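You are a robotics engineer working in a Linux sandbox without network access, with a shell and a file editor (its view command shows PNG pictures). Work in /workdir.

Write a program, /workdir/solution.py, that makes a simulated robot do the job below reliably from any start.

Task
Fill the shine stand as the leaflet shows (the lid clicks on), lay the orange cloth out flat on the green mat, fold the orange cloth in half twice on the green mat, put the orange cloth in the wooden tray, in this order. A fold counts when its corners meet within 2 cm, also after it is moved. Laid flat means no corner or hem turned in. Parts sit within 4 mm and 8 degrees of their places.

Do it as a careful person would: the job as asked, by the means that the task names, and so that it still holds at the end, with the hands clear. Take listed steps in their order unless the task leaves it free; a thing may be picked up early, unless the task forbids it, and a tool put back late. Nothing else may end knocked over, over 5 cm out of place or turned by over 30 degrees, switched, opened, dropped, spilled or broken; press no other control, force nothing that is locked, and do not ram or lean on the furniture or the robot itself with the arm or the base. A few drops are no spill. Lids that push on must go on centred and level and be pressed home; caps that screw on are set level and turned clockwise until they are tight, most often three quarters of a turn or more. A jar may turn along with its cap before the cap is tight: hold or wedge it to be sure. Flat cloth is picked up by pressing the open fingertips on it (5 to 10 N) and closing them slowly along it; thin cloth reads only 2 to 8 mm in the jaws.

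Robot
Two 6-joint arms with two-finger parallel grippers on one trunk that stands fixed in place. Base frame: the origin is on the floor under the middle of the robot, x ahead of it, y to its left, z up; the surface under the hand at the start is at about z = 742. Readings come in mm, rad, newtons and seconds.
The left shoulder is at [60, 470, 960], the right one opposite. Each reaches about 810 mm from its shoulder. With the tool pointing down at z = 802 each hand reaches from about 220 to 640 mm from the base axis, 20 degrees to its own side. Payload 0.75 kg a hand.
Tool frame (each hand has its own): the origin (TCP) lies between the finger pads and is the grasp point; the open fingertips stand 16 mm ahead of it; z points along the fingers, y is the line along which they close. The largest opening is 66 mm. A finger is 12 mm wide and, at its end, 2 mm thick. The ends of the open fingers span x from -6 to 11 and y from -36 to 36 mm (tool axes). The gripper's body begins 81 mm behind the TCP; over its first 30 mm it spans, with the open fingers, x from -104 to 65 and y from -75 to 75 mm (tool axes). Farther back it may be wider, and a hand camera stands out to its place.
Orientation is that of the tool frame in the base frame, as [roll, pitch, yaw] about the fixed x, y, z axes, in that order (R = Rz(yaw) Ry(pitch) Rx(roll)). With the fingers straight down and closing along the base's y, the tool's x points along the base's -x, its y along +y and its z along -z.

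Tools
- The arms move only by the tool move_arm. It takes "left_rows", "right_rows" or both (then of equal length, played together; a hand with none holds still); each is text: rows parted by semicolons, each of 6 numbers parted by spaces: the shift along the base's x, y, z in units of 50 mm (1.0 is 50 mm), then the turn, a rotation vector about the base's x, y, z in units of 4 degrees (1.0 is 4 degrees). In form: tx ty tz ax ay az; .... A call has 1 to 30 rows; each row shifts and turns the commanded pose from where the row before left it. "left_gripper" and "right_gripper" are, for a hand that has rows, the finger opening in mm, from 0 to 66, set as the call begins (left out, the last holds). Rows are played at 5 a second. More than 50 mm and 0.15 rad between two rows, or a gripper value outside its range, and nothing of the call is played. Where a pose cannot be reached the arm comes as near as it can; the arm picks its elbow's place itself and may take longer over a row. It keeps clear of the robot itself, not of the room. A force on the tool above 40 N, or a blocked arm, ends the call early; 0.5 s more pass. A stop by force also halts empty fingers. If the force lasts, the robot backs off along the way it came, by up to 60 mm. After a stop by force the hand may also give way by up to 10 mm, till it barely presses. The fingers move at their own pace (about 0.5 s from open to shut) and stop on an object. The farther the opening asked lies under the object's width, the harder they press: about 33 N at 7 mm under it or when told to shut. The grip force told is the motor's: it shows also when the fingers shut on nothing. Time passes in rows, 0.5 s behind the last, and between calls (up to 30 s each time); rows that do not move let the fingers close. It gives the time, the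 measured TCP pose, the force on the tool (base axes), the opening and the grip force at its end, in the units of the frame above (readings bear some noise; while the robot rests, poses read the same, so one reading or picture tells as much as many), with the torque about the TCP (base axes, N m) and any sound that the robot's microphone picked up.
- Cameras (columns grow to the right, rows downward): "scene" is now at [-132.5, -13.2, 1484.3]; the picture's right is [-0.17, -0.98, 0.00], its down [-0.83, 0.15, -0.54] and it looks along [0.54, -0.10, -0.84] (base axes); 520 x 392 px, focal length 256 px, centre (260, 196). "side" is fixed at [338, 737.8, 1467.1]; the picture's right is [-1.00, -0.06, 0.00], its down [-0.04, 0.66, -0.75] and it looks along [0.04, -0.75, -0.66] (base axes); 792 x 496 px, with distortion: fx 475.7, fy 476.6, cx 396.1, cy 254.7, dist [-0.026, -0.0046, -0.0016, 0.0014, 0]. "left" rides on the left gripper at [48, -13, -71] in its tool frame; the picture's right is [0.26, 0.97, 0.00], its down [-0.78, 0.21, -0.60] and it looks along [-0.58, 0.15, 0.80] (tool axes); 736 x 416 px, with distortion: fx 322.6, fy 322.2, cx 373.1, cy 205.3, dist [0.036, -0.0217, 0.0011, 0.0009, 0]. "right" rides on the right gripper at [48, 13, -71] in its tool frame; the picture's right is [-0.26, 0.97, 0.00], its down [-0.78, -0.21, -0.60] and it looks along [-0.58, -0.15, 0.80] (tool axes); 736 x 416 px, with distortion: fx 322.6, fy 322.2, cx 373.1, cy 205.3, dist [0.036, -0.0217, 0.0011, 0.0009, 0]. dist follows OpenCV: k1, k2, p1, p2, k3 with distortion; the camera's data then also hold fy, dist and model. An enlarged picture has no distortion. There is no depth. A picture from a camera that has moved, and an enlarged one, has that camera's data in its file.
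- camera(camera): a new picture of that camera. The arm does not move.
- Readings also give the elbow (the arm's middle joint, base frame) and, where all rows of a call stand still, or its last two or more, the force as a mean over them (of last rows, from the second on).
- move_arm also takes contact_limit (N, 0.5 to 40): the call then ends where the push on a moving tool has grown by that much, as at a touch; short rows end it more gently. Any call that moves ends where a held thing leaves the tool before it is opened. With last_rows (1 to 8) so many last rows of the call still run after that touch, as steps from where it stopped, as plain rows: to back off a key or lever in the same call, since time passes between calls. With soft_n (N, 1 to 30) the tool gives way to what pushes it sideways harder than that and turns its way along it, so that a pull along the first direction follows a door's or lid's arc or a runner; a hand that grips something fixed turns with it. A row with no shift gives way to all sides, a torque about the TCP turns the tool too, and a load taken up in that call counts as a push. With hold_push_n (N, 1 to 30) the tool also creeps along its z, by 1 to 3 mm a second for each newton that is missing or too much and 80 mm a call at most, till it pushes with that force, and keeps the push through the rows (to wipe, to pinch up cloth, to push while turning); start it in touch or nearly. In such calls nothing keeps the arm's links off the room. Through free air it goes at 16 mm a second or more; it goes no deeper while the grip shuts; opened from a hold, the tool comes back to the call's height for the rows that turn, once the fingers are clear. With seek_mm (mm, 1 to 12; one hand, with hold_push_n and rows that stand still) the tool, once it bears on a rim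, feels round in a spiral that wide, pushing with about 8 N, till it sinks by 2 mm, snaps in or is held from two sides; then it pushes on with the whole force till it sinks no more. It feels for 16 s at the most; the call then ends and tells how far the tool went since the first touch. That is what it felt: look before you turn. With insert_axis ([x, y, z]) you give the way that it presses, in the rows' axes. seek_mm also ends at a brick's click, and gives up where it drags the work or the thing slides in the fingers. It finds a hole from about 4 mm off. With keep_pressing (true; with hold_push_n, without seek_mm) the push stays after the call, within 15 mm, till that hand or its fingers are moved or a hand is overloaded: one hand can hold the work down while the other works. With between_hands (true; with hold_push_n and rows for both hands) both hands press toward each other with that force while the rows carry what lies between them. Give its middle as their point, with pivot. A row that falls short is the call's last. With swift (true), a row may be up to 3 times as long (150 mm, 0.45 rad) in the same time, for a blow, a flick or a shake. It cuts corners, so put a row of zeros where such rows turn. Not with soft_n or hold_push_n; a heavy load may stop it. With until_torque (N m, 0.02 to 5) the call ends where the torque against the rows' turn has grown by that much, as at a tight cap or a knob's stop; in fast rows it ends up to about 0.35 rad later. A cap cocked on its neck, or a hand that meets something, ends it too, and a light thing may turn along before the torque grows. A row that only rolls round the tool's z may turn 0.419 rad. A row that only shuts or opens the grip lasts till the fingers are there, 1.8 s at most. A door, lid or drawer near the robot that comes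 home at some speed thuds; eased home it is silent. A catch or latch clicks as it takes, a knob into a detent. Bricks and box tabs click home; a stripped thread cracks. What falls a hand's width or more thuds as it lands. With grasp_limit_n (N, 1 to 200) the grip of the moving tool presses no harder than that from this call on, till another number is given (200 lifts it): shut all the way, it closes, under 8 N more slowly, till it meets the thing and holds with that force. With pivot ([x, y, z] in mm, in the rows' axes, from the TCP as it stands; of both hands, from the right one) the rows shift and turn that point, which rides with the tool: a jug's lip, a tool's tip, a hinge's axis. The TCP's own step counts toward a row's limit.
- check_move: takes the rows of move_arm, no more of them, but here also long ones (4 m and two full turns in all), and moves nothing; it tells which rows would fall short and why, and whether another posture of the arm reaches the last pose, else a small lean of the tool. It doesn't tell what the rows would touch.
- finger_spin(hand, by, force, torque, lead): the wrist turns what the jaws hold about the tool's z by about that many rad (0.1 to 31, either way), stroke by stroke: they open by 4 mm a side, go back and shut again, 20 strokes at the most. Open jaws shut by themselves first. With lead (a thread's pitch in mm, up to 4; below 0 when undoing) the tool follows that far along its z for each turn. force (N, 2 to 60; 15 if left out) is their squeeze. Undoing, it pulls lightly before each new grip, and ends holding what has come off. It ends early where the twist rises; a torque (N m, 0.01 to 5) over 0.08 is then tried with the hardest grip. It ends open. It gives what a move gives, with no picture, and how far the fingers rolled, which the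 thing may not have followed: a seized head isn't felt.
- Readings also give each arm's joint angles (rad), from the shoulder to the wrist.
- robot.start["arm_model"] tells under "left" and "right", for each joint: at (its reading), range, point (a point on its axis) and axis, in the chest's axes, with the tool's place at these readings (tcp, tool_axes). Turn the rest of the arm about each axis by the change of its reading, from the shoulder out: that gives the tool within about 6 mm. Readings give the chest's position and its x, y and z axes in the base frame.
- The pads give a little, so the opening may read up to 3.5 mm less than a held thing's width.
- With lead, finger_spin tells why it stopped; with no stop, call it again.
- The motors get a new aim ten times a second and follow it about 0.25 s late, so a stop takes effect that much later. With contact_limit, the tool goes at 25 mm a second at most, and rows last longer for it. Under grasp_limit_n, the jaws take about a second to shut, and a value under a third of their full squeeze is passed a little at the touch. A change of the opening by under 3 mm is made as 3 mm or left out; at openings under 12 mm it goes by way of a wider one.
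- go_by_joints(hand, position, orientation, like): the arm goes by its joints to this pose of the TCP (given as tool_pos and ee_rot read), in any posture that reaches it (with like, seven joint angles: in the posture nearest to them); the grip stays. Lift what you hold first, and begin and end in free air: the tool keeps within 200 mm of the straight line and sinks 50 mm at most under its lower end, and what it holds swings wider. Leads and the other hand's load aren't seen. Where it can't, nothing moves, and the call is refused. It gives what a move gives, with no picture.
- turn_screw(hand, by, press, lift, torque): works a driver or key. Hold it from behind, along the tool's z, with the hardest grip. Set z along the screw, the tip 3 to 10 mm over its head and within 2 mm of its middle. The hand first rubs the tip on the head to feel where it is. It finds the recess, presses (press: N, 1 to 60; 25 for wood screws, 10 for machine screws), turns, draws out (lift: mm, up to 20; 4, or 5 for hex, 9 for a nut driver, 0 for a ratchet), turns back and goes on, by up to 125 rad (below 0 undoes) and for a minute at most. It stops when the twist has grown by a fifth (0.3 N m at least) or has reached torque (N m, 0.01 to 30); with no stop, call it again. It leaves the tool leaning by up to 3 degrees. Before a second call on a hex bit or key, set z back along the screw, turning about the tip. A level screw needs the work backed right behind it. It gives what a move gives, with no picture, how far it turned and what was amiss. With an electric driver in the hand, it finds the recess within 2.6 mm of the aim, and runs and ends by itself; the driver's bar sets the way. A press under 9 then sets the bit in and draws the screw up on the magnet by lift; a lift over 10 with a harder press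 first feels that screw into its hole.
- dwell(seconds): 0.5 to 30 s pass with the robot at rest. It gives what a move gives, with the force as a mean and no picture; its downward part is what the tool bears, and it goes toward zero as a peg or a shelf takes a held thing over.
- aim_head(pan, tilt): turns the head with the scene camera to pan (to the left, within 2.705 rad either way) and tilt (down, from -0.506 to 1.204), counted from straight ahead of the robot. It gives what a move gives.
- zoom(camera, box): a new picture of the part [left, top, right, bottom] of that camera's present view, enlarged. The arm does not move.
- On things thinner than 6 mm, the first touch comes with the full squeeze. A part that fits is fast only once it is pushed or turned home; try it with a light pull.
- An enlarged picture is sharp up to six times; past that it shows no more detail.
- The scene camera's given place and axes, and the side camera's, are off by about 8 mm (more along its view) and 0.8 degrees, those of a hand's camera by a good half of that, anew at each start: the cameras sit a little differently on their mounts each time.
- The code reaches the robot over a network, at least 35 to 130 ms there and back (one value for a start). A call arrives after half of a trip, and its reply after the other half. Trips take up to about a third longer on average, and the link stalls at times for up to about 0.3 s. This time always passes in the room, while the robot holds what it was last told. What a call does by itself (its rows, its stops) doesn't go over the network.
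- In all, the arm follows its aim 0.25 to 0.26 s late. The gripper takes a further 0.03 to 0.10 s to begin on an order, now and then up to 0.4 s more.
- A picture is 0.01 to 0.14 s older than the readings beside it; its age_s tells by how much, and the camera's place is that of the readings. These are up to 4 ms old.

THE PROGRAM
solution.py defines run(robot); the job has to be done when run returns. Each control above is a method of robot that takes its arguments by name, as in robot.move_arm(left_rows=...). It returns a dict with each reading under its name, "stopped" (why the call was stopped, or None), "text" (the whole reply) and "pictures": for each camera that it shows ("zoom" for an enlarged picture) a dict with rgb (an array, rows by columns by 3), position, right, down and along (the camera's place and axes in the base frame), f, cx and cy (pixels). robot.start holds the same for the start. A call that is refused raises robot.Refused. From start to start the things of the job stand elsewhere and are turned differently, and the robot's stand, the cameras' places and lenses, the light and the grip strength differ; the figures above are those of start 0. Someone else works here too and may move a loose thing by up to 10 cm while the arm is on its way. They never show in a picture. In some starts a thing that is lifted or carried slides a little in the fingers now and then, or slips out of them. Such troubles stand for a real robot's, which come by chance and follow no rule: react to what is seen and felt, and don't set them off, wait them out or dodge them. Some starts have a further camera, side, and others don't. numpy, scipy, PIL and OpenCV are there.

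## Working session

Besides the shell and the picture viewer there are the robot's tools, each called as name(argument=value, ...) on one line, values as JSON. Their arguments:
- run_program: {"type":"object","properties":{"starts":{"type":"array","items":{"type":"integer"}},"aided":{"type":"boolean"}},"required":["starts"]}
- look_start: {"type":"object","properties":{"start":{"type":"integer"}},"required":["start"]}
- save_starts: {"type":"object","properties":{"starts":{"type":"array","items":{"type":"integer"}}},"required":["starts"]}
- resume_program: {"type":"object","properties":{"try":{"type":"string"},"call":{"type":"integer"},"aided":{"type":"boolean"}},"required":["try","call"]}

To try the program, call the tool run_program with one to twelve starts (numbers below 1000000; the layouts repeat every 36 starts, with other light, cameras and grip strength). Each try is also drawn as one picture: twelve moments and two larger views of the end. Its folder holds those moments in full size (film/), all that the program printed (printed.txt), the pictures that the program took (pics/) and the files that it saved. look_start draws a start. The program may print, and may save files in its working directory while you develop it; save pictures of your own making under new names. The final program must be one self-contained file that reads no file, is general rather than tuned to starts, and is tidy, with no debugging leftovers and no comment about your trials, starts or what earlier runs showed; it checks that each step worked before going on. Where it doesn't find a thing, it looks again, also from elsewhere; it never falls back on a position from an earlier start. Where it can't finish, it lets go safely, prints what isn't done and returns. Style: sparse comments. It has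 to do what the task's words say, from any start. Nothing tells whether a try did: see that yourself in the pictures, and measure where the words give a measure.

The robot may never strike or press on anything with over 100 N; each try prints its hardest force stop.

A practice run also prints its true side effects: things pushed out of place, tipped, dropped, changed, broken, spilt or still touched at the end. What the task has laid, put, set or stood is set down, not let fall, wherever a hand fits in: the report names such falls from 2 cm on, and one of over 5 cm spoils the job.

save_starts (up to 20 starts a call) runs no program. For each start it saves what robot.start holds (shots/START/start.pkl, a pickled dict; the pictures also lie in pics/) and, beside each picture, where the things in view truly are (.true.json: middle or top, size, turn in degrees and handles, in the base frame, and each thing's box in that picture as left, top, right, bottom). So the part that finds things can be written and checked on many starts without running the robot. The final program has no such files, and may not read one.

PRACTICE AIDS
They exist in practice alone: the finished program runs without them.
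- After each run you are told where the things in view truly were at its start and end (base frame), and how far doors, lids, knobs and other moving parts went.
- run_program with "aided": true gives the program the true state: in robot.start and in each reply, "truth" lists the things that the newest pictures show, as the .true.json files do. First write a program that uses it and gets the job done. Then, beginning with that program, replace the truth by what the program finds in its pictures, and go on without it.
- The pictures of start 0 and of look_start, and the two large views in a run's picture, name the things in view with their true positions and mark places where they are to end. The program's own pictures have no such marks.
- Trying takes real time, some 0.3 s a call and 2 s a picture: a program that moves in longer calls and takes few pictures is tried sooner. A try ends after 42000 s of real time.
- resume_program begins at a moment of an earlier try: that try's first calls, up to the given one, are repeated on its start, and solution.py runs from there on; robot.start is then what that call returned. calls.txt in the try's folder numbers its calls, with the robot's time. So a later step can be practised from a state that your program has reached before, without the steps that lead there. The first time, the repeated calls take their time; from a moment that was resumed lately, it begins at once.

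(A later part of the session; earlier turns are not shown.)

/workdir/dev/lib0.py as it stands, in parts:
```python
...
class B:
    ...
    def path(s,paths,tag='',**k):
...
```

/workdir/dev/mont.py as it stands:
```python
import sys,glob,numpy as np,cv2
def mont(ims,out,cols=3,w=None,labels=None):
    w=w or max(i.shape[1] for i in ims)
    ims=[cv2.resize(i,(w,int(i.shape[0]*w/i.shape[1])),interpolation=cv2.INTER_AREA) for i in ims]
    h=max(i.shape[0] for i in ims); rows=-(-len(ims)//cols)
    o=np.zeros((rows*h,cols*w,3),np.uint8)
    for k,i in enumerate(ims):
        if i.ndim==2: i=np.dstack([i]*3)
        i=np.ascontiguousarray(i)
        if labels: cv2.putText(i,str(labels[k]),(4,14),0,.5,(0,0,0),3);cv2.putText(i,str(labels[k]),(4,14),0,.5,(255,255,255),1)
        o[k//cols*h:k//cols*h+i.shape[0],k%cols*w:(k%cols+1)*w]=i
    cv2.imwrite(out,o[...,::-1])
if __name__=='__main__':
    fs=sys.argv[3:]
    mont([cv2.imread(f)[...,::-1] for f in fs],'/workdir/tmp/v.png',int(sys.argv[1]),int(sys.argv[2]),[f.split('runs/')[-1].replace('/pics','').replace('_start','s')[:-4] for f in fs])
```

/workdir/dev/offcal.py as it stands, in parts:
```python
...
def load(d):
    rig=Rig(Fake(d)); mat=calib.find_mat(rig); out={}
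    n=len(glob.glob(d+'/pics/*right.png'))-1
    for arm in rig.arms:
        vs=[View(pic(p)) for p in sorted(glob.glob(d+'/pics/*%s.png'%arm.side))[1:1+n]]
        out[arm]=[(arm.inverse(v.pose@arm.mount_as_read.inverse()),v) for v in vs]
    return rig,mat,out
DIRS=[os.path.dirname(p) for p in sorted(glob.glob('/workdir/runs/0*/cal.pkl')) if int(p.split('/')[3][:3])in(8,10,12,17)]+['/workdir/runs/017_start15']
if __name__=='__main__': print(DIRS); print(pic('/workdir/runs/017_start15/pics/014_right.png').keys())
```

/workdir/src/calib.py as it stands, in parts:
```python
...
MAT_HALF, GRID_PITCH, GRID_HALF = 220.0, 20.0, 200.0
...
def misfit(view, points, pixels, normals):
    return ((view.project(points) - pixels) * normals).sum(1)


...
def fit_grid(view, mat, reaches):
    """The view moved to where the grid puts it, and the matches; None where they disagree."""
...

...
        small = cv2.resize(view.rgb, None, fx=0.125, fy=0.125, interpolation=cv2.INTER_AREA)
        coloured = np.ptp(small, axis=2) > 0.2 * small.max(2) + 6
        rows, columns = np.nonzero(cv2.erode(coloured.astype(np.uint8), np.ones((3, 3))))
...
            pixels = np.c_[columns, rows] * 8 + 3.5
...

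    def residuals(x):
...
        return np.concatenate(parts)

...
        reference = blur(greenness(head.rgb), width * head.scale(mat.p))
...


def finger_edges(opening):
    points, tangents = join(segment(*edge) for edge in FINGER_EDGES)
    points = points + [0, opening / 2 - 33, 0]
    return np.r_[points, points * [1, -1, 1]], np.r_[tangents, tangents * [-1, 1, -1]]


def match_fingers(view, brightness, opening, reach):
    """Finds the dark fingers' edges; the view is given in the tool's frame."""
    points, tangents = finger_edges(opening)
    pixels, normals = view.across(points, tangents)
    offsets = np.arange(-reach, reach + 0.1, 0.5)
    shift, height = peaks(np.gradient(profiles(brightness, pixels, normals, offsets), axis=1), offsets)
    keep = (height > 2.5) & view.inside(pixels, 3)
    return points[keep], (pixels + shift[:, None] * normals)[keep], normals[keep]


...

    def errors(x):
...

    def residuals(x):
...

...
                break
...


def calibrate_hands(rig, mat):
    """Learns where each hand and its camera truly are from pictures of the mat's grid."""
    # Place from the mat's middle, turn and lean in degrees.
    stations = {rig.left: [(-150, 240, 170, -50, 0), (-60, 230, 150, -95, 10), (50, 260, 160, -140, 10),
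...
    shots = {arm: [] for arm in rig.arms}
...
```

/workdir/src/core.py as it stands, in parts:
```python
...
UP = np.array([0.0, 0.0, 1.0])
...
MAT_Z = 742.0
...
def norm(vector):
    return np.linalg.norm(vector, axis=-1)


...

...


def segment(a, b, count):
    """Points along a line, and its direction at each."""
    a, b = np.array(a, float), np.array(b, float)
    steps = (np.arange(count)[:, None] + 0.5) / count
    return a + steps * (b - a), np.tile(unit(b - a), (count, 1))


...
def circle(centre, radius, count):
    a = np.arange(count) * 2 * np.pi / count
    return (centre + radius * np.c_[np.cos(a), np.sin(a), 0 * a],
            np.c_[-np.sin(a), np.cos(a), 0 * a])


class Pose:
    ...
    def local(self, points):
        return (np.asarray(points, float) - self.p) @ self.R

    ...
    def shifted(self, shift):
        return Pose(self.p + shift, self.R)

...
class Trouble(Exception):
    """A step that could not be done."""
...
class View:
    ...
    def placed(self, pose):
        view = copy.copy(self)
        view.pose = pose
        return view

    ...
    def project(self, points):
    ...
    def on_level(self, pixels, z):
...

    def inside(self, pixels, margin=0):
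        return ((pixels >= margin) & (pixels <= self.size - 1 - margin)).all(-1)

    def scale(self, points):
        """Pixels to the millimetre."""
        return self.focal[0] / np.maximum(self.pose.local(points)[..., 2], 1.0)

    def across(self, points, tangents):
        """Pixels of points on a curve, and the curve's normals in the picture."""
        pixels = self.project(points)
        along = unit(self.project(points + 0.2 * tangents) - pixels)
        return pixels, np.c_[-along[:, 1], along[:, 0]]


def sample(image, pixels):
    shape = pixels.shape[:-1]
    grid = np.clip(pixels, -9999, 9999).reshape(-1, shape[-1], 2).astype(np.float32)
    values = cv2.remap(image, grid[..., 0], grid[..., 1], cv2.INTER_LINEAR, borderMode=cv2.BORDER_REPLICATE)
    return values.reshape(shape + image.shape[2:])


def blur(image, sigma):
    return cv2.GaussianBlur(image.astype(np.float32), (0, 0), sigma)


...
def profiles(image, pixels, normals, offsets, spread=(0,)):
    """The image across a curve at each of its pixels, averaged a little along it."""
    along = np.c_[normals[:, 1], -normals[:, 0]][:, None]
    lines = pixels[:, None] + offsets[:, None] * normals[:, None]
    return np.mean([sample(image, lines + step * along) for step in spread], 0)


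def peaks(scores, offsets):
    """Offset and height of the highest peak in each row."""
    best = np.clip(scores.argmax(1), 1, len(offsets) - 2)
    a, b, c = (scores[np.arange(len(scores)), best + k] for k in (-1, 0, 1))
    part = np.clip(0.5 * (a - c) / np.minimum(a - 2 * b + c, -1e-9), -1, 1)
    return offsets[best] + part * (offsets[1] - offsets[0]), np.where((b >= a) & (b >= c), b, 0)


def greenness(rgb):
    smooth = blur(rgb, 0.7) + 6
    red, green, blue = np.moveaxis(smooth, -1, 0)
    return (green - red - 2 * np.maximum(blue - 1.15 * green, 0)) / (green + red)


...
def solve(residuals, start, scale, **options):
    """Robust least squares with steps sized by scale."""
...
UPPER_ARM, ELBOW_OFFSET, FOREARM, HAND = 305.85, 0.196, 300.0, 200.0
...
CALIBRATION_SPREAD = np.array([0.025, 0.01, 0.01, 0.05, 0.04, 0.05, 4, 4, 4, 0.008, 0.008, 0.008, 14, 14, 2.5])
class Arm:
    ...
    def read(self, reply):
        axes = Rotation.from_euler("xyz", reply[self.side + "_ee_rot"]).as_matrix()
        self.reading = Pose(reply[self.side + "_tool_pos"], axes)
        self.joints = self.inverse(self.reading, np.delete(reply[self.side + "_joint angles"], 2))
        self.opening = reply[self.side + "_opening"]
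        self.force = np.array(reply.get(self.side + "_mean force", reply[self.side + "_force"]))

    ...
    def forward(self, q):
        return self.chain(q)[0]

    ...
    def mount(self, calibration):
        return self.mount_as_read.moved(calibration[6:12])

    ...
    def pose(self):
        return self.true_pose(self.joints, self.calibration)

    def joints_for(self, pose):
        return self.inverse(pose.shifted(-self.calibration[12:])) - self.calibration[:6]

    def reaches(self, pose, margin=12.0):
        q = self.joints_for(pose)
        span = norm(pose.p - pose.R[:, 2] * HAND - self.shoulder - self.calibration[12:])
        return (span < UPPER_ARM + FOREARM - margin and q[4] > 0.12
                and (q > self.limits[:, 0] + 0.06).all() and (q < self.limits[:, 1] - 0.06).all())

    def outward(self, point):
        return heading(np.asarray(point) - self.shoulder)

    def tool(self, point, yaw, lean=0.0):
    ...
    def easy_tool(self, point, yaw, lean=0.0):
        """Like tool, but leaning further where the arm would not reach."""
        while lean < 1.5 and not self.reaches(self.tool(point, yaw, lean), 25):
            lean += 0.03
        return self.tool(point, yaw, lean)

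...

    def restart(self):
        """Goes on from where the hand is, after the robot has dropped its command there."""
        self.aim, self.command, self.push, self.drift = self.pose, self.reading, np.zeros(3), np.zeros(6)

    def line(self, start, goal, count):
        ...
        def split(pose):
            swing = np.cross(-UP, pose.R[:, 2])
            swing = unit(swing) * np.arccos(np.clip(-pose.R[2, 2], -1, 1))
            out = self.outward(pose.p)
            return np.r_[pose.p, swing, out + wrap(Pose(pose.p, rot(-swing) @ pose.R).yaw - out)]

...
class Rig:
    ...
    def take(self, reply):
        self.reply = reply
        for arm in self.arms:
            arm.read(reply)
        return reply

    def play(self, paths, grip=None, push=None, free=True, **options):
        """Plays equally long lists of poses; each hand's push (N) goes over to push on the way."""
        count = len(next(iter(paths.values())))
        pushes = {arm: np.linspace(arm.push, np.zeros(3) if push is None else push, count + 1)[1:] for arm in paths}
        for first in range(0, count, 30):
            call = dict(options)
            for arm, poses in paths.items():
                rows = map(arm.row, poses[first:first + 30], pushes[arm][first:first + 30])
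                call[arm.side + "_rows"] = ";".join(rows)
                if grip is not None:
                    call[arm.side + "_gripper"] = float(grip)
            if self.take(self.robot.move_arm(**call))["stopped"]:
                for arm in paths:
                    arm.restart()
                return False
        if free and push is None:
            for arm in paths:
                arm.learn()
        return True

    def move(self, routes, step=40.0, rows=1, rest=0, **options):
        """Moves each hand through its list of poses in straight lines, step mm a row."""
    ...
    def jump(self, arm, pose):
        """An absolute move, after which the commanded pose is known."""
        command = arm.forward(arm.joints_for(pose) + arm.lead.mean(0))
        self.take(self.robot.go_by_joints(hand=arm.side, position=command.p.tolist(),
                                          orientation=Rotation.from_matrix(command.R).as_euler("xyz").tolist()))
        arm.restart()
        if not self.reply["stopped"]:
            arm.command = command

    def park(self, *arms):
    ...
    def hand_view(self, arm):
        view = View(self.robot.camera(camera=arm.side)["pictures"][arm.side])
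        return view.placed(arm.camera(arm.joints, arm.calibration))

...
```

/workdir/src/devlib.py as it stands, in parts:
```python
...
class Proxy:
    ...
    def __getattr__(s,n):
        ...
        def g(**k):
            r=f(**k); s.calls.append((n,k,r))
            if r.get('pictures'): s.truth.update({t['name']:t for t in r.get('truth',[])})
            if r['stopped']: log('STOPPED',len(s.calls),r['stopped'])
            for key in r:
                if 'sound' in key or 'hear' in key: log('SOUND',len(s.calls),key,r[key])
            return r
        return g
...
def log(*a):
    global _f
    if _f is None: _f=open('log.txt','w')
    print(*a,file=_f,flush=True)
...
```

View /workdir/tmp/v.png

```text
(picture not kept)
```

```bash
cd /workdir && python3 - <<'E'
import re
s=open('src/calib.py').read()
a=s.index('def align_by_colour'); b=s.index('def finger_edges')
s=s[:a]+'''def align_by_colour(arm, shots, head, mat):
    """A rough calibration, under which the hand sees green where the head camera does."""
    patches = []
    for q, view in shots:
        small = cv2.resize(view.rgb, None, fx=0.125, fy=0.125, interpolation=cv2.INTER_AREA)
        coloured = np.ptp(small, axis=2) > 0.2 * small.max(2) + 6
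        rows, columns = np.nonzero(cv2.erode(coloured.astype(np.uint8), np.ones((3, 3))))
        if len(rows):
            pixels = np.c_[columns, rows] * 8 + 3.5
            spots = mat.local(view.placed(arm.camera(q, arm.calibration)).on_level(pixels, MAT_Z))
            near = (np.abs(spots[:, :2]) < MAT_HALF + np.array([40, 110])).all(1)
            patches.append((q, view.rays(pixels)[near] @ view.pose.R, greenness(small)[rows, columns][near]))

    def residuals(x):
        parts = [3 * x / CALIBRATION_SPREAD]
        for q, rays, seen in patches:
            if len(seen) > 50:
                camera = arm.camera(q, x)
                error = sample(reference, head.project(meet_level(camera.p, rays @ camera.R.T, MAT_Z))) - seen
                parts.append((error - np.median(error)) / 0.1)
        return np.concatenate(parts)

    for width in (24, 10, 4):
        reference = blur(greenness(head.rgb), width * head.scale(mat.p))
        arm.calibration = solve(residuals, arm.calibration, CALIBRATION_SPREAD, max_nfev=12).x


'''+s[b:]
a=s.index('def fit_arm')
s=s[:a]+'''def fit_arm(arm, shots, head, mat):
    """Fits the arm's calibration to its (joints, view) shots; tells whether they bear it out."""
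    brightness = blur(np.mean([view.rgb.max(2) for _, view in shots], 0), 0.7)
    lens = shots[0][1]

    def errors(x):
        return [misfit(lens.placed(arm.camera(q, x)), *found) for q, found in grids]

    def residuals(x):
        return np.concatenate([error * 8 / np.sqrt(len(error)) for error in errors(x)]
                              + [x / CALIBRATION_SPREAD * 0.5, misfit(lens.placed(arm.mount(x)), *fingers)])

    arm.calibration = np.zeros(15)
    align_by_colour(arm, shots, head, mat)
    for grid_reaches, finger_reach in (((9, 5, 2, 1), 24), ((4, 2, 1), 10), ((1,), 3)):
        fits = [(q, fit_grid(view.placed(arm.camera(q, arm.calibration)), mat, grid_reaches)) for q, view in shots]
        grids = [(q, fit[1]) for q, fit in fits if fit]
        fingers = match_fingers(lens.placed(arm.mount(arm.calibration)), brightness, arm.opening, finger_reach)
        start = arm.calibration
        while len(grids) >= 3:
            arm.calibration = solve(residuals, start, CALIBRATION_SPREAD / 10).x
            misfits = [np.median(np.abs(error)) for error in errors(arm.calibration)]
            if max(misfits) < 0.9:
                break
            del grids[np.argmax(misfits)]
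    log(arm.side, len(shots), len(grids), np.round([np.median(np.abs(e)) for e in errors(arm.calibration)], 2).tolist(), (arm.calibration / CALIBRATION_SPREAD).round(1).tolist(), len(fingers[0]))  # DEV
    return len(grids) >= 5 and len(fingers[0]) > 45 and np.abs(arm.calibration / CALIBRATION_SPREAD).max() < 5


def calibrate_hands(rig, mat):
    """Learns where each hand and its camera truly are from pictures of the mat's grid."""
    # Place from the mat's middle, turn and lean in degrees.
    stations = {rig.left: [(-150, 240, 170, -50, 0), (-60, 230, 150, -95, 10), (50, 260, 160, -140, 10),
                           (20, 330, 190, -90, 0), (-190, 330, 180, -70, 15), (-200, 170, 150, 0, -5),
                           (-170, 150, 150, -50, 25), (-100, 200, 190, -70, 5), (-20, 240, 170, -110, 15),
                           (-180, 220, 170, -30, 10), (-40, 200, 140, -150, 10), (-120, 260, 150, -80, -10)],
                rig.right: [(-150, -160, 170, 30, 0), (-20, -190, 130, 90, 0), (100, -160, 140, 130, 20),
                            (-110, -60, 150, 70, 25), (-200, -20, 150, -20, 0), (-200, -170, 130, -10, 15),
                            (-170, -220, 110, 50, -5), (-100, -220, 190, 60, 5), (20, -210, 170, 100, 15),
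                            (-180, -140, 170, 20, 10), (-40, -200, 140, 150, 10), (-120, -260, 150, 80, -10)]}
    shots = {arm: [] for arm in rig.arms}
    pending = list(rig.arms)
    for index in range(len(stations[rig.left])):
        rig.move({arm: [arm.easy_tool(mat.p + stations[arm][index][:3], *np.radians(stations[arm][index][3:]))]
                  for arm in pending}, grip=66, rest=3)
        for arm in pending:
            shots[arm].append((arm.joints, rig.hand_view(arm)))
        if index in (6, 9, 11):
            pending = [arm for arm in pending if not fit_arm(arm, shots[arm], rig.head, mat)]
        if not pending:
            return
    raise Trouble("the %s hand could not be calibrated" % pending[0].side)
'''
open('src/calib.py','w').write(s)
s=open('src/core.py').read()
s=s.replace('''        rays = self.rays(pixels)
        return self.pose.p + rays * ((z - self.pose.p[2]) / np.minimum(rays[..., 2], -0.02))[..., None]
''','''        return meet_level(self.pose.p, self.rays(pixels), z)
''')
s=s.replace('''def segment(a, b, count):''','''def meet_level(origin, rays, z):
    return origin + rays * ((z - origin[2]) / np.minimum(rays[..., 2], -0.02))[..., None]


def segment(a, b, count):''')
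open('src/core.py','w').write(s)
E
cat > dev/t_cal.py <<'E'
from offcal import *
calib.log=print
for d in DIRS:
    rig,mat,out=load(d); print(d)
    for arm in rig.arms:
        t=time.time(); print('   ',calib.fit_arm(arm,out[arm][:7],rig.head,mat),'%.1fs'%(time.time()-t))
E
cd dev && python3 t_cal.py 2>&1 | paste - - - - - | sed 's#/workdir/runs/##; s/, /,/g' | cut -c1-330
```

```text
008_start0	left 7 7 [0.15,0.1,0.19,0.15,0.14,0.2,0.13] [-0.1,-0.1,0.1,-0.1,-1.0,1.0,-0.6,-0.3,1.1,-0.4,1.1,1.0,0.5,-0.4,0.4] 61	    True 3.7s	right 7 7 [0.27,0.44,0.43,0.42,0.27,0.32,0.18] [-0.4,0.1,-0.5,0.7,0.1,-1.1,-0.8,-1.0,-0.6,-0.9,0.6,-0.6,1.3,-0.4,-0.2] 65	    True 3.4s
008_start1	left 7 7 [0.11,0.1,0.11,0.16,0.18,0.09,0.08] [0.5,-0.3,0.4,-0.5,0.8,0.8,1.4,0.0,-1.2,-0.3,0.8,1.0,-1.8,0.5,-0.2] 63	    True 3.4s	right 7 7 [0.12,0.21,0.23,0.26,0.16,0.21,0.13] [-0.1,0.2,0.2,-0.1,-0.6,0.7,1.0,0.7,-0.9,0.6,0.2,-1.5,-2.7,0.6,0.5] 63	    True 3.2s
008_start14	left 7 7 [0.15,0.15,0.29,0.3,0.37,0.28,0.32] [-0.5,-0.4,-0.9,1.4,-1.3,0.4,-0.8,1.0,3.1,0.1,-1.0,0.9,-1.2,0.8,-0.6] 56	    True 3.4s	right 7 7 [0.23,0.45,0.38,0.27,0.43,0.45,0.32] [0.5,1.0,0.9,-1.3,-0.4,-1.3,-0.7,-0.2,3.0,-0.9,-0.6,0.3,-0.6,0.7,1.7] 56	    True 3.4s
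008_start2	left 7 7 [0.11,0.11,0.15,0.23,0.19,0.25,0.22] [0.9,0.1,0.4,-0.9,-0.4,1.2,0.2,0.7,-0.2,-0.3,0.1,1.3,1.0,0.7,0.3] 65	    True 3.7s	right 7 7 [0.31,0.23,0.32,0.45,0.51,0.27,0.26] [0.2,-0.0,0.9,-0.8,0.2,0.4,-0.7,0.7,-0.4,1.2,0.8,-1.0,1.0,1.1,0.4] 65	    True 3.2s
008_start3	left 7 7 [0.13,0.15,0.1,0.19,0.12,0.18,0.23] [0.5,0.4,-1.1,0.0,-0.1,0.8,-0.2,1.8,0.1,0.5,0.7,0.4,-0.2,0.7,-0.1] 64	    True 3.2s	right 7 7 [0.28,0.37,0.25,0.32,0.31,0.38,0.25] [0.6,1.3,-0.9,-1.8,-1.0,1.9,-2.0,-0.9,1.1,0.7,-0.5,0.1,-1.5,0.8,0.5] 59	    True 3.4s
008_start6	left 7 7 [0.15,0.14,0.23,0.21,0.1,0.13,0.11] [0.6,0.0,0.7,-1.3,0.6,0.5,-0.5,-1.2,-0.1,0.4,0.8,1.3,1.2,-0.2,0.2] 65	    True 3.9s	right 7 7 [0.19,0.2,0.15,0.34,0.4,0.21,0.1] [0.4,0.1,-0.6,-0.4,0.5,-0.6,1.4,0.6,-2.2,0.1,-0.0,-1.5,1.1,0.1,-0.6] 65	    True 3.4s
017_start10	left 7 7 [0.11,0.18,0.11,0.13,0.09,0.13,0.13] [0.4,0.0,0.3,-0.1,0.4,-0.2,-1.2,-1.0,-0.5,-0.2,0.5,-0.0,-0.2,-0.1,0.2] 63	    True 3.4s	right 7 7 [0.17,0.22,0.18,0.42,0.18,0.27,0.19] [-0.1,0.5,-0.9,-0.6,0.3,-0.7,-1.4,-0.6,0.6,0.7,1.0,-0.0,-1.0,0.1,-0.3] 64	    True 3.3s
017_start11	left 7 7 [0.1,0.16,0.07,0.11,0.12,0.1,0.09] [-0.2,-0.3,0.5,-0.2,-0.1,-0.1,0.3,-0.3,-0.1,0.4,-0.5,1.1,0.5,1.0,0.0] 65	    True 3.6s	right 7 7 [0.23,0.22,0.16,0.25,0.34,0.34,0.15] [-0.1,-0.6,0.0,0.8,0.5,-0.3,-0.4,-0.1,1.1,0.4,0.4,0.4,1.3,0.9,-0.8] 62	    True 3.7s
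017_start12	left 7 7 [0.12,0.16,0.07,0.12,0.13,0.1,0.12] [0.5,-0.0,-0.2,-0.5,-0.1,-0.1,0.1,0.4,-0.5,0.1,-1.0,0.6,0.4,-0.7,-0.2] 65	    True 3.2s	right 7 5 [0.35,0.2,0.18,0.89,0.17] [-0.7,-0.3,-0.1,0.6,0.6,-0.4,0.1,-0.5,1.0,-0.9,-0.1,-0.5,0.5,-0.8,-0.3] 62	    True 3.9s
017_start13	left 7 7 [0.1,0.15,0.13,0.18,0.1,0.12,0.08] [0.1,-0.3,0.4,-0.2,-0.5,-0.4,-0.6,-1.0,0.0,0.2,-0.4,-0.7,0.2,0.6,-0.3] 66	    True 3.0s	right 7 7 [0.17,0.33,0.21,0.37,0.48,0.19,0.27] [1.1,0.1,1.5,-1.9,0.1,-0.0,1.1,1.0,-1.6,0.3,-0.4,-0.4,0.8,1.0,1.2] 66	    True 3.9s
017_start4	left 7 7 [0.1,0.19,0.17,0.35,0.16,0.16,0.29] [0.6,0.2,-1.2,-0.4,-0.0,0.0,-0.1,0.0,-1.3,0.2,0.3,1.0,-0.8,-0.7,-0.7] 67	    True 4.2s	right 7 7 [0.22,0.22,0.36,0.38,0.29,0.26,0.34] [0.3,-0.1,-0.8,-1.0,0.7,0.1,0.6,0.3,-0.7,-0.1,-0.0,-1.1,-0.9,-0.6,-1.1] 64	    True 3.7s
017_start5	left 7 7 [0.25,0.24,0.32,0.24,0.12,0.37,0.23] [-1.2,-0.1,-0.0,1.5,0.3,-0.3,-0.4,-0.7,0.5,1.5,0.4,-5.0,0.9,-1.0,1.4] 13	    False 3.7s	right 7 7 [0.19,0.44,0.29,0.18,0.31,0.27,0.15] [0.7,0.5,-0.8,-0.6,0.2,-0.1,0.5,-0.6,-1.2,0.6,-0.3,-0.7,1.1,-1.0,-0.1] 66	    True 3.6s
017_start7	left 7 7 [0.16,0.14,0.19,0.23,0.19,0.14,0.11] [-1.3,-0.5,1.9,0.6,-0.3,0.2,-0.8,0.5,2.1,1.0,0.6,0.9,-0.1,-0.3,1.2] 43	    False 3.5s	right 7 7 [0.75,0.77,0.55,0.2,0.13,0.12,0.48] [-1.3,0.5,-0.7,1.5,-0.4,-1.3,-1.1,-0.8,0.6,-3.1,-1.0,2.2,0.1,0.2,0.1] 28	    False 4.0s
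017_start9	left 7 7 [0.14,0.11,0.23,0.16,0.1,0.16,0.17] [-1.4,-0.5,0.5,0.7,-0.5,0.6,-0.2,0.2,1.0,0.6,-0.2,1.4,-2.6,-0.1,0.1] 63	    True 3.6s	right 7 7 [0.19,0.25,0.14,0.33,0.31,0.26,0.28] [1.4,0.3,-0.2,-0.6,-0.5,0.5,-0.6,-0.1,-1.4,-0.1,0.1,0.3,-1.2,-0.1,0.5] 66	    True 3.2s
017_start15	left 7 6 [0.13,0.11,0.16,0.12,0.15,0.18] [0.5,-0.1,0.4,-0.3,0.6,-0.1,-0.9,1.3,-0.9,0.2,0.3,0.9,0.2,1.0,-0.1] 66	    True 4.1s	right 7 7 [0.17,0.28,0.25,0.23,0.28,0.43,0.16] [0.3,-0.1,0.4,-1.0,0.2,0.2,0.8,-0.2,-0.9,0.8,-0.2,-1.0,-0.5,1.3,0.1] 65	    True 4.2s
```

```bash
cd /workdir/dev && cat > t_f.py <<'E'
from offcal import *
calib.log=print
k=0
for d in DIRS:
    if d[-6:] not in('start5','start7','tart14'): continue
    rig,mat,out=load(d)
    for arm in rig.arms:
        calib.fit_arm(arm,out[arm][:7],rig.head,mat)
        b=np.mean([v.rgb.max(2) for _,v in out[arm][:7]],0); im=cv2.cvtColor(b.astype(np.uint8),cv2.COLOR_GRAY2BGR)
        for c,col in((np.zeros(15),(0,0,255)),(arm.calibration,(0,255,0))):
            for p in out[arm][0][1].placed(arm.mount(c)).project(calib.finger_edges(66)[0]): cv2.circle(im,tuple(int(round(x)) for x in p),2,col,-1)
        cv2.imwrite('f%d.png'%k,im); k+=1
E
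python3 t_f.py >/dev/null; cd ..; python3 dev/mont.py 2 736 tmp/f[0-5].png
```

```text
(no output)
```

View /workdir/tmp/v.png

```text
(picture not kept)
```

```bash
cd /workdir && python3 - <<'E'
s=open('src/calib.py').read()
s=s.replace("def align_by_colour(arm, shots, head, mat):","def align_by_colour(arm, shots, fingers, head, mat):")
s=s.replace("parts = [3 * x / CALIBRATION_SPREAD]","parts = [3 * x / CALIBRATION_SPREAD, misfit(shots[0][1].placed(arm.mount(x)), *fingers) / 2]")
a=s.index('def match_fingers'); b=s.index('def fit_arm')
s=s[:a]+'''def fit_fingers(arm, views):
    """Places the camera on its mount by the outline of the fingers, which are dark in all views."""
    brightness = blur(np.percentile([view.rgb.max(2) for view in views], 70, axis=0), 0.7)
    dark, light = np.percentile(brightness, [20, 70])
    points, tangents = finger_edges(arm.opening)
    for reach, ceiling in ((45, 0.4), (12, 0.6), (3, 2)):
        pixels, normals = views[0].placed(arm.mount(arm.calibration)).across(points, tangents)
        offsets = np.arange(-reach, reach + 0.1, 0.5)
        levels = np.minimum((profiles(brightness, pixels, normals, offsets) - dark) / (light - dark), ceiling)
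        shift, height = peaks(np.gradient(levels, axis=1), offsets)
        keep = (height > 0.025) & views[0].inside(pixels, 3)
        found = points[keep], (pixels + shift[:, None] * normals)[keep], normals[keep]
        arm.calibration = solve(lambda x: np.r_[misfit(views[0].placed(arm.mount(x)), *found), x / CALIBRATION_SPREAD],
                                arm.calibration, CALIBRATION_SPREAD / 10).x
    return found


'''+s[b:]
s=s.replace('''    brightness = blur(np.mean([view.rgb.max(2) for _, view in shots], 0), 0.7)
''','')
s=s.replace('''    align_by_colour(arm, shots, head, mat)
    for grid_reaches, finger_reach in (((9, 5, 2, 1), 24), ((4, 2, 1), 10), ((1,), 3)):
        fits = [(q, fit_grid(view.placed(arm.camera(q, arm.calibration)), mat, grid_reaches)) for q, view in shots]''','''    fingers = fit_fingers(arm, [view for _, view in shots])
    align_by_colour(arm, shots, fingers, head, mat)
    for reaches in ((9, 5, 2, 1), (3, 1)):
        fits = [(q, fit_grid(view.placed(arm.camera(q, arm.calibration)), mat, reaches)) for q, view in shots]''')
s=s.replace('''        fingers = match_fingers(lens.placed(arm.mount(arm.calibration)), brightness, arm.opening, finger_reach)
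''','')
s=s.replace("len(fingers[0]))  # DEV","len(fingers[0]), np.median(np.abs(misfit(lens.placed(arm.mount(arm.calibration)), *fingers))).round(2))  # DEV")
open('src/calib.py','w').write(s)
E
cd dev && python3 t_cal.py 2>&1 | paste - - - - - | sed 's#/workdir/runs/##; s/, /,/g; s/0\././g' | cut -c1-330
```

```text
008_start0	left 7 7 [.17,.1,.19,.16,.14,.2,.13] [-.1,-.1,.1,-.1,-1.0,1.0,-.6,-.3,1.1,-.4,1.1,1.0,.5,-.4,.4] 61 .36	    True 4.1s	right 7 7 [.27,.42,.45,.39,.27,.32,.18] [-.4,.1,-.5,.7,.1,-1.1,-.8,-1.1,-.6,-.9,.6,-.7,1.3,-.4,-.2] 64 .41	    True 3.9s
008_start1	left 7 7 [.12,.11,.12,.17,.18,.1,.1] [.5,-.3,.4,-.5,.8,.8,1.4,.1,-1.2,-.3,.8,1.1,-1.8,.5,-.2] 66 .34	    True 4.3s	right 7 7 [.13,.23,.21,.23,.17,.2,.14] [-.1,.2,.2,-.1,-.6,.8,1.0,.7,-.9,.5,.2,-1.9,-2.7,.6,.5] 63 .31	    True 4.0s
008_start14	left 7 7 [.14,.15,.29,.29,.36,.26,.32] [-.5,-.4,-.9,1.4,-1.3,.4,-.8,1.0,3.1,.1,-1.0,.9,-1.2,.8,-.6] 56 .28	    True 4.2s	right 7 7 [.24,.42,.36,.25,.44,.45,.32] [.5,1.0,.8,-1.3,-.4,-1.3,-.7,-.2,3.0,-.9,-.5,.3,-.6,.7,1.7] 55 .37	    True 4.4s
008_start2	left 7 7 [.12,.11,.16,.23,.2,.25,.22] [.9,.1,.4,-.9,-.4,1.2,.2,.7,-.2,-.3,.1,1.3,1.0,.7,.3] 65 .33	    True 4.1s	right 7 7 [.32,.23,.32,.44,.54,.27,.27] [.2,-.1,.9,-.8,.2,.4,-.7,.7,-.4,1.2,.7,-1.1,1.0,1.1,.3] 65 .47	    True 3.5s
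008_start3	left 7 7 [.14,.16,.11,.2,.12,.19,.23] [.5,.4,-1.1,.0,-.1,.8,-.2,1.8,.1,.5,.7,.4,-.2,.7,-.1] 63 .24	    True 3.7s	right 7 7 [.28,.35,.27,.31,.3,.37,.23] [.6,1.3,-.9,-1.8,-1.0,1.9,-2.0,-.9,1.1,.7,-.5,-.1,-1.5,.8,.5] 59 .6	    True 4.1s
008_start6	left 7 7 [.16,.15,.23,.21,.1,.13,.13] [.6,.0,.7,-1.3,.6,.5,-.5,-1.2,-.0,.4,.8,1.3,1.2,-.2,.3] 63 .37	    True 4.0s	right 7 7 [.19,.2,.15,.32,.41,.21,.09] [.4,.1,-.6,-.4,.5,-.6,1.4,.6,-2.2,.1,-.0,-1.6,1.1,.1,-.5] 67 .23	    True 3.8s
017_start10	left 7 7 [.11,.18,.11,.13,.09,.14,.13] [.4,.0,.3,-.1,.4,-.2,-1.2,-1.0,-.5,-.2,.5,-.1,-.2,-.1,.2] 63 .26	    True 3.9s	right 7 7 [.17,.21,.19,.4,.18,.26,.19] [-.1,.5,-.9,-.6,.3,-.7,-1.4,-.6,.6,.7,1.0,-.0,-1.0,.1,-.4] 62 .45	    True 3.6s
017_start11	left 7 7 [.11,.16,.07,.12,.11,.11,.09] [-.2,-.3,.5,-.2,-.1,-.1,.3,-.2,-.1,.4,-.5,1.2,.5,1.0,.0] 66 .28	    True 4.4s	right 7 7 [.23,.22,.17,.24,.33,.35,.15] [-.1,-.6,.0,.8,.5,-.3,-.4,-.1,1.1,.4,.4,.4,1.3,.9,-.8] 62 .48	    True 4.3s
017_start12	left 7 7 [.12,.16,.07,.13,.13,.1,.13] [.5,-.0,-.2,-.5,-.1,-.1,.1,.3,-.5,.1,-1.0,.6,.4,-.7,-.2] 65 .23	    True 3.8s	right 7 4 [.3,.17,.21,.2] [-.7,-.6,.2,.6,.5,-.4,.1,-.5,1.0,-.9,-.2,-.5,.5,-.7,-.6] 62 .21	    False 4.3s
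017_start13	left 7 7 [.1,.16,.13,.19,.1,.13,.08] [.1,-.3,.4,-.2,-.5,-.4,-.6,-1.0,.0,.2,-.4,-.7,.2,.6,-.3] 66 .45	    True 4.3s	right 7 7 [.18,.34,.22,.36,.46,.18,.26] [1.1,.1,1.5,-1.9,.1,.0,1.1,1.0,-1.6,.3,-.4,-.5,.8,1.0,1.2] 66 .72	    True 4.5s
017_start4	left 7 7 [.11,.2,.18,.34,.17,.17,.3] [.6,.2,-1.2,-.4,-.0,.0,-.1,.0,-1.3,.2,.3,1.0,-.8,-.7,-.7] 67 .47	    True 3.9s	right 7 7 [.22,.22,.36,.36,.27,.25,.32] [.3,-.1,-.8,-1.0,.7,.1,.6,.3,-.8,-.1,-.0,-1.1,-.9,-.6,-1.1] 65 .55	    True 3.4s
017_start5	left 7 7 [.18,.18,.21,.26,.14,.34,.17] [-1.2,-.3,-.7,1.5,.5,.7,-.6,-.2,.1,1.5,1.0,.8,.9,-.9,-.5] 64 .36	    True 4.8s	right 7 7 [.19,.43,.29,.19,.3,.27,.17] [.7,.5,-.8,-.6,.2,-.1,.5,-.6,-1.2,.6,-.3,-.7,1.1,-1.0,-.1] 66 .43	    True 4.4s
017_start7	left 7 7 [.16,.13,.14,.24,.21,.13,.11] [-1.3,-.6,1.9,.6,-.3,.1,-.9,.4,2.3,1.0,.7,.5,-.0,-.3,1.5] 58 .3	    True 4.0s	right 7 5 [.18,.8,.41,.37,.58] [.8,.5,-.5,.6,.3,1.0,-.4,-.6,-.2,-2.4,.2,-2.2,1.2,-.7,-.1] 64 .7	    True 4.1s
017_start9	left 7 7 [.14,.11,.23,.17,.12,.17,.17] [-1.4,-.5,.5,.7,-.5,.6,-.2,.2,1.0,.6,-.2,1.4,-2.6,-.1,.1] 62 .28	    True 3.5s	right 7 7 [.21,.25,.15,.33,.31,.26,.28] [1.4,.3,-.2,-.6,-.5,.5,-.6,-.1,-1.4,-.1,.1,.3,-1.2,-.1,.4] 66 .7	    True 3.8s
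017_start15	left 7 6 [.14,.11,.17,.13,.16,.18] [.5,-.1,.4,-.3,.6,-.1,-.9,1.3,-.9,.2,.3,1.0,.2,1.0,-.1] 65 .33	    True 4.6s	right 7 7 [.18,.27,.26,.23,.27,.43,.17] [.3,-.1,.4,-1.0,.2,.2,.8,-.2,-.9,.8,-.2,-1.0,-.5,1.3,.1] 65 .26	    True 3.9s
```

```bash
cd /workdir && python3 - <<'E'
s=open('src/core.py').read()
s=s.replace('''    def reaches(self, pose, margin=12.0):
        q = self.joints_for(pose)
        span = norm(pose.p - pose.R[:, 2] * HAND - self.shoulder - self.calibration[12:])
        return (span < UPPER_ARM + FOREARM - margin and q[4] > 0.12
                and (q > self.limits[:, 0] + 0.06).all() and (q < self.limits[:, 1] - 0.06).all())
''','''    def reaches(self, pose, margin=12.0):
        wrist = pose.p - pose.R[:, 2] * HAND - self.calibration[12:]
        return norm(wrist - self.shoulder) < UPPER_ARM + FOREARM - margin

    def can_take(self, pose):
        q = self.joints_for(pose)
        return (self.reaches(pose) and q[4] > 0.25
                and (q > self.limits[:, 0] + 0.08).all() and (q < self.limits[:, 1] - 0.08).all())
''')
s=s.replace('''            if self.take(self.robot.move_arm(**call))["stopped"]:
                for arm in paths:
                    arm.restart()
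                return False
''','''            reply = self.take(self.robot.move_arm(**call))
            if reply["stopped"] or "out of reach" in reply["text"]:
                for arm in paths:
                    self.jump(arm, arm.pose.shifted(2 * UP))
                return False
''')
s=s.replace('''        command = arm.forward(arm.joints_for(pose) + arm.lead.mean(0))
        self.take(self.robot.go_by_joints(hand=arm.side, position=command.p.tolist(),
                                          orientation=Rotation.from_matrix(command.R).as_euler("xyz").tolist()))
        arm.restart()
        if not self.reply["stopped"]:
            arm.command = command
''','''        q = arm.joints_for(pose) + arm.lead.mean(0)
        command = arm.forward(q)
        try:
            done = not self.take(self.robot.go_by_joints(
                hand=arm.side, position=command.p.tolist(), like=np.insert(q, 2, 0).tolist(),
                orientation=Rotation.from_matrix(command.R).as_euler("xyz").tolist()))["stopped"]
        except self.robot.Refused:
            done = False
        arm.restart(command if done else arm.reading)
        return done
''')
s=s.replace('''    def restart(self):
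        """Goes on from where the hand is, after the robot has dropped its command there."""
        self.aim, self.command, self.push, self.drift = self.pose, self.reading, np.zeros(3), np.zeros(6)
''','''    def restart(self, command):
        self.aim, self.command, self.push, self.drift = self.pose, command, np.zeros(3), np.zeros(6)
''')
open('src/core.py','w').write(s)
s=open('src/devlib.py').read()
s=s.replace('''            r=f(**k); s.calls''','''            try: r=f(**k)
            except s.Refused as e: log('REFUSED',len(s.calls),n,e); raise
            s.calls''')
s=s.replace('''            for key in r:
                if 'sound' in key or 'hear' in key: log('SOUND',len(s.calls),key,r[key])
''','''            if not r.get('pictures'):
                for l in r['text'].split('\\n'):
                    if not l.startswith(('t:','left_','right_','left joints','right joints','chest','head pan')) and l.strip() and l!=r['stopped']: log('TEXT',len(s.calls),l[:200])
''')
open('src/devlib.py','w').write(s)
E
rm cache/7.pkl cache/12.pkl; cat > dev/data.py <<'E'
import sys,glob,os,pickle,time; sys.path.insert(0,'/workdir/src')
os.chdir('/workdir/tmp')
from core import *
np.set_printoptions(precision=1,suppress=True,linewidth=190)
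def data(n,run='017'): return pickle.load(open('/workdir/runs/%s_start%d/data.pkl'%(run,n),'rb'))
def save(name,rgb): cv2.imwrite('/workdir/tmp/%s.png'%name,np.ascontiguousarray(rgb[...,::-1]))
def draw(view,pts,k=1,im=None,col=(255,0,255)):
    if im is None: im=cv2.resize(view.rgb,None,fx=k,fy=k,interpolation=cv2.INTER_CUBIC)
    for p in view.project(pts): 
        if abs(p).max()<5000: cv2.circle(im,tuple(int(round(((x+.5)*k-.5)*16)) for x in p),16,col,-1,cv2.LINE_AA,4)
    return im
S=[0,1,3,4,5,7,9,10,11,12,13]
E
cd dev; python3 -c "
from data import *
for n in S: save('h%02d'%n,data(n)[0]['head'].rgb)
save('h99',data(0)[0]['stand'].rgb)"; cd ..; python3 dev/mont.py 3 520 tmp/h[0-9][0-9].png
```

```text
(no output)
```

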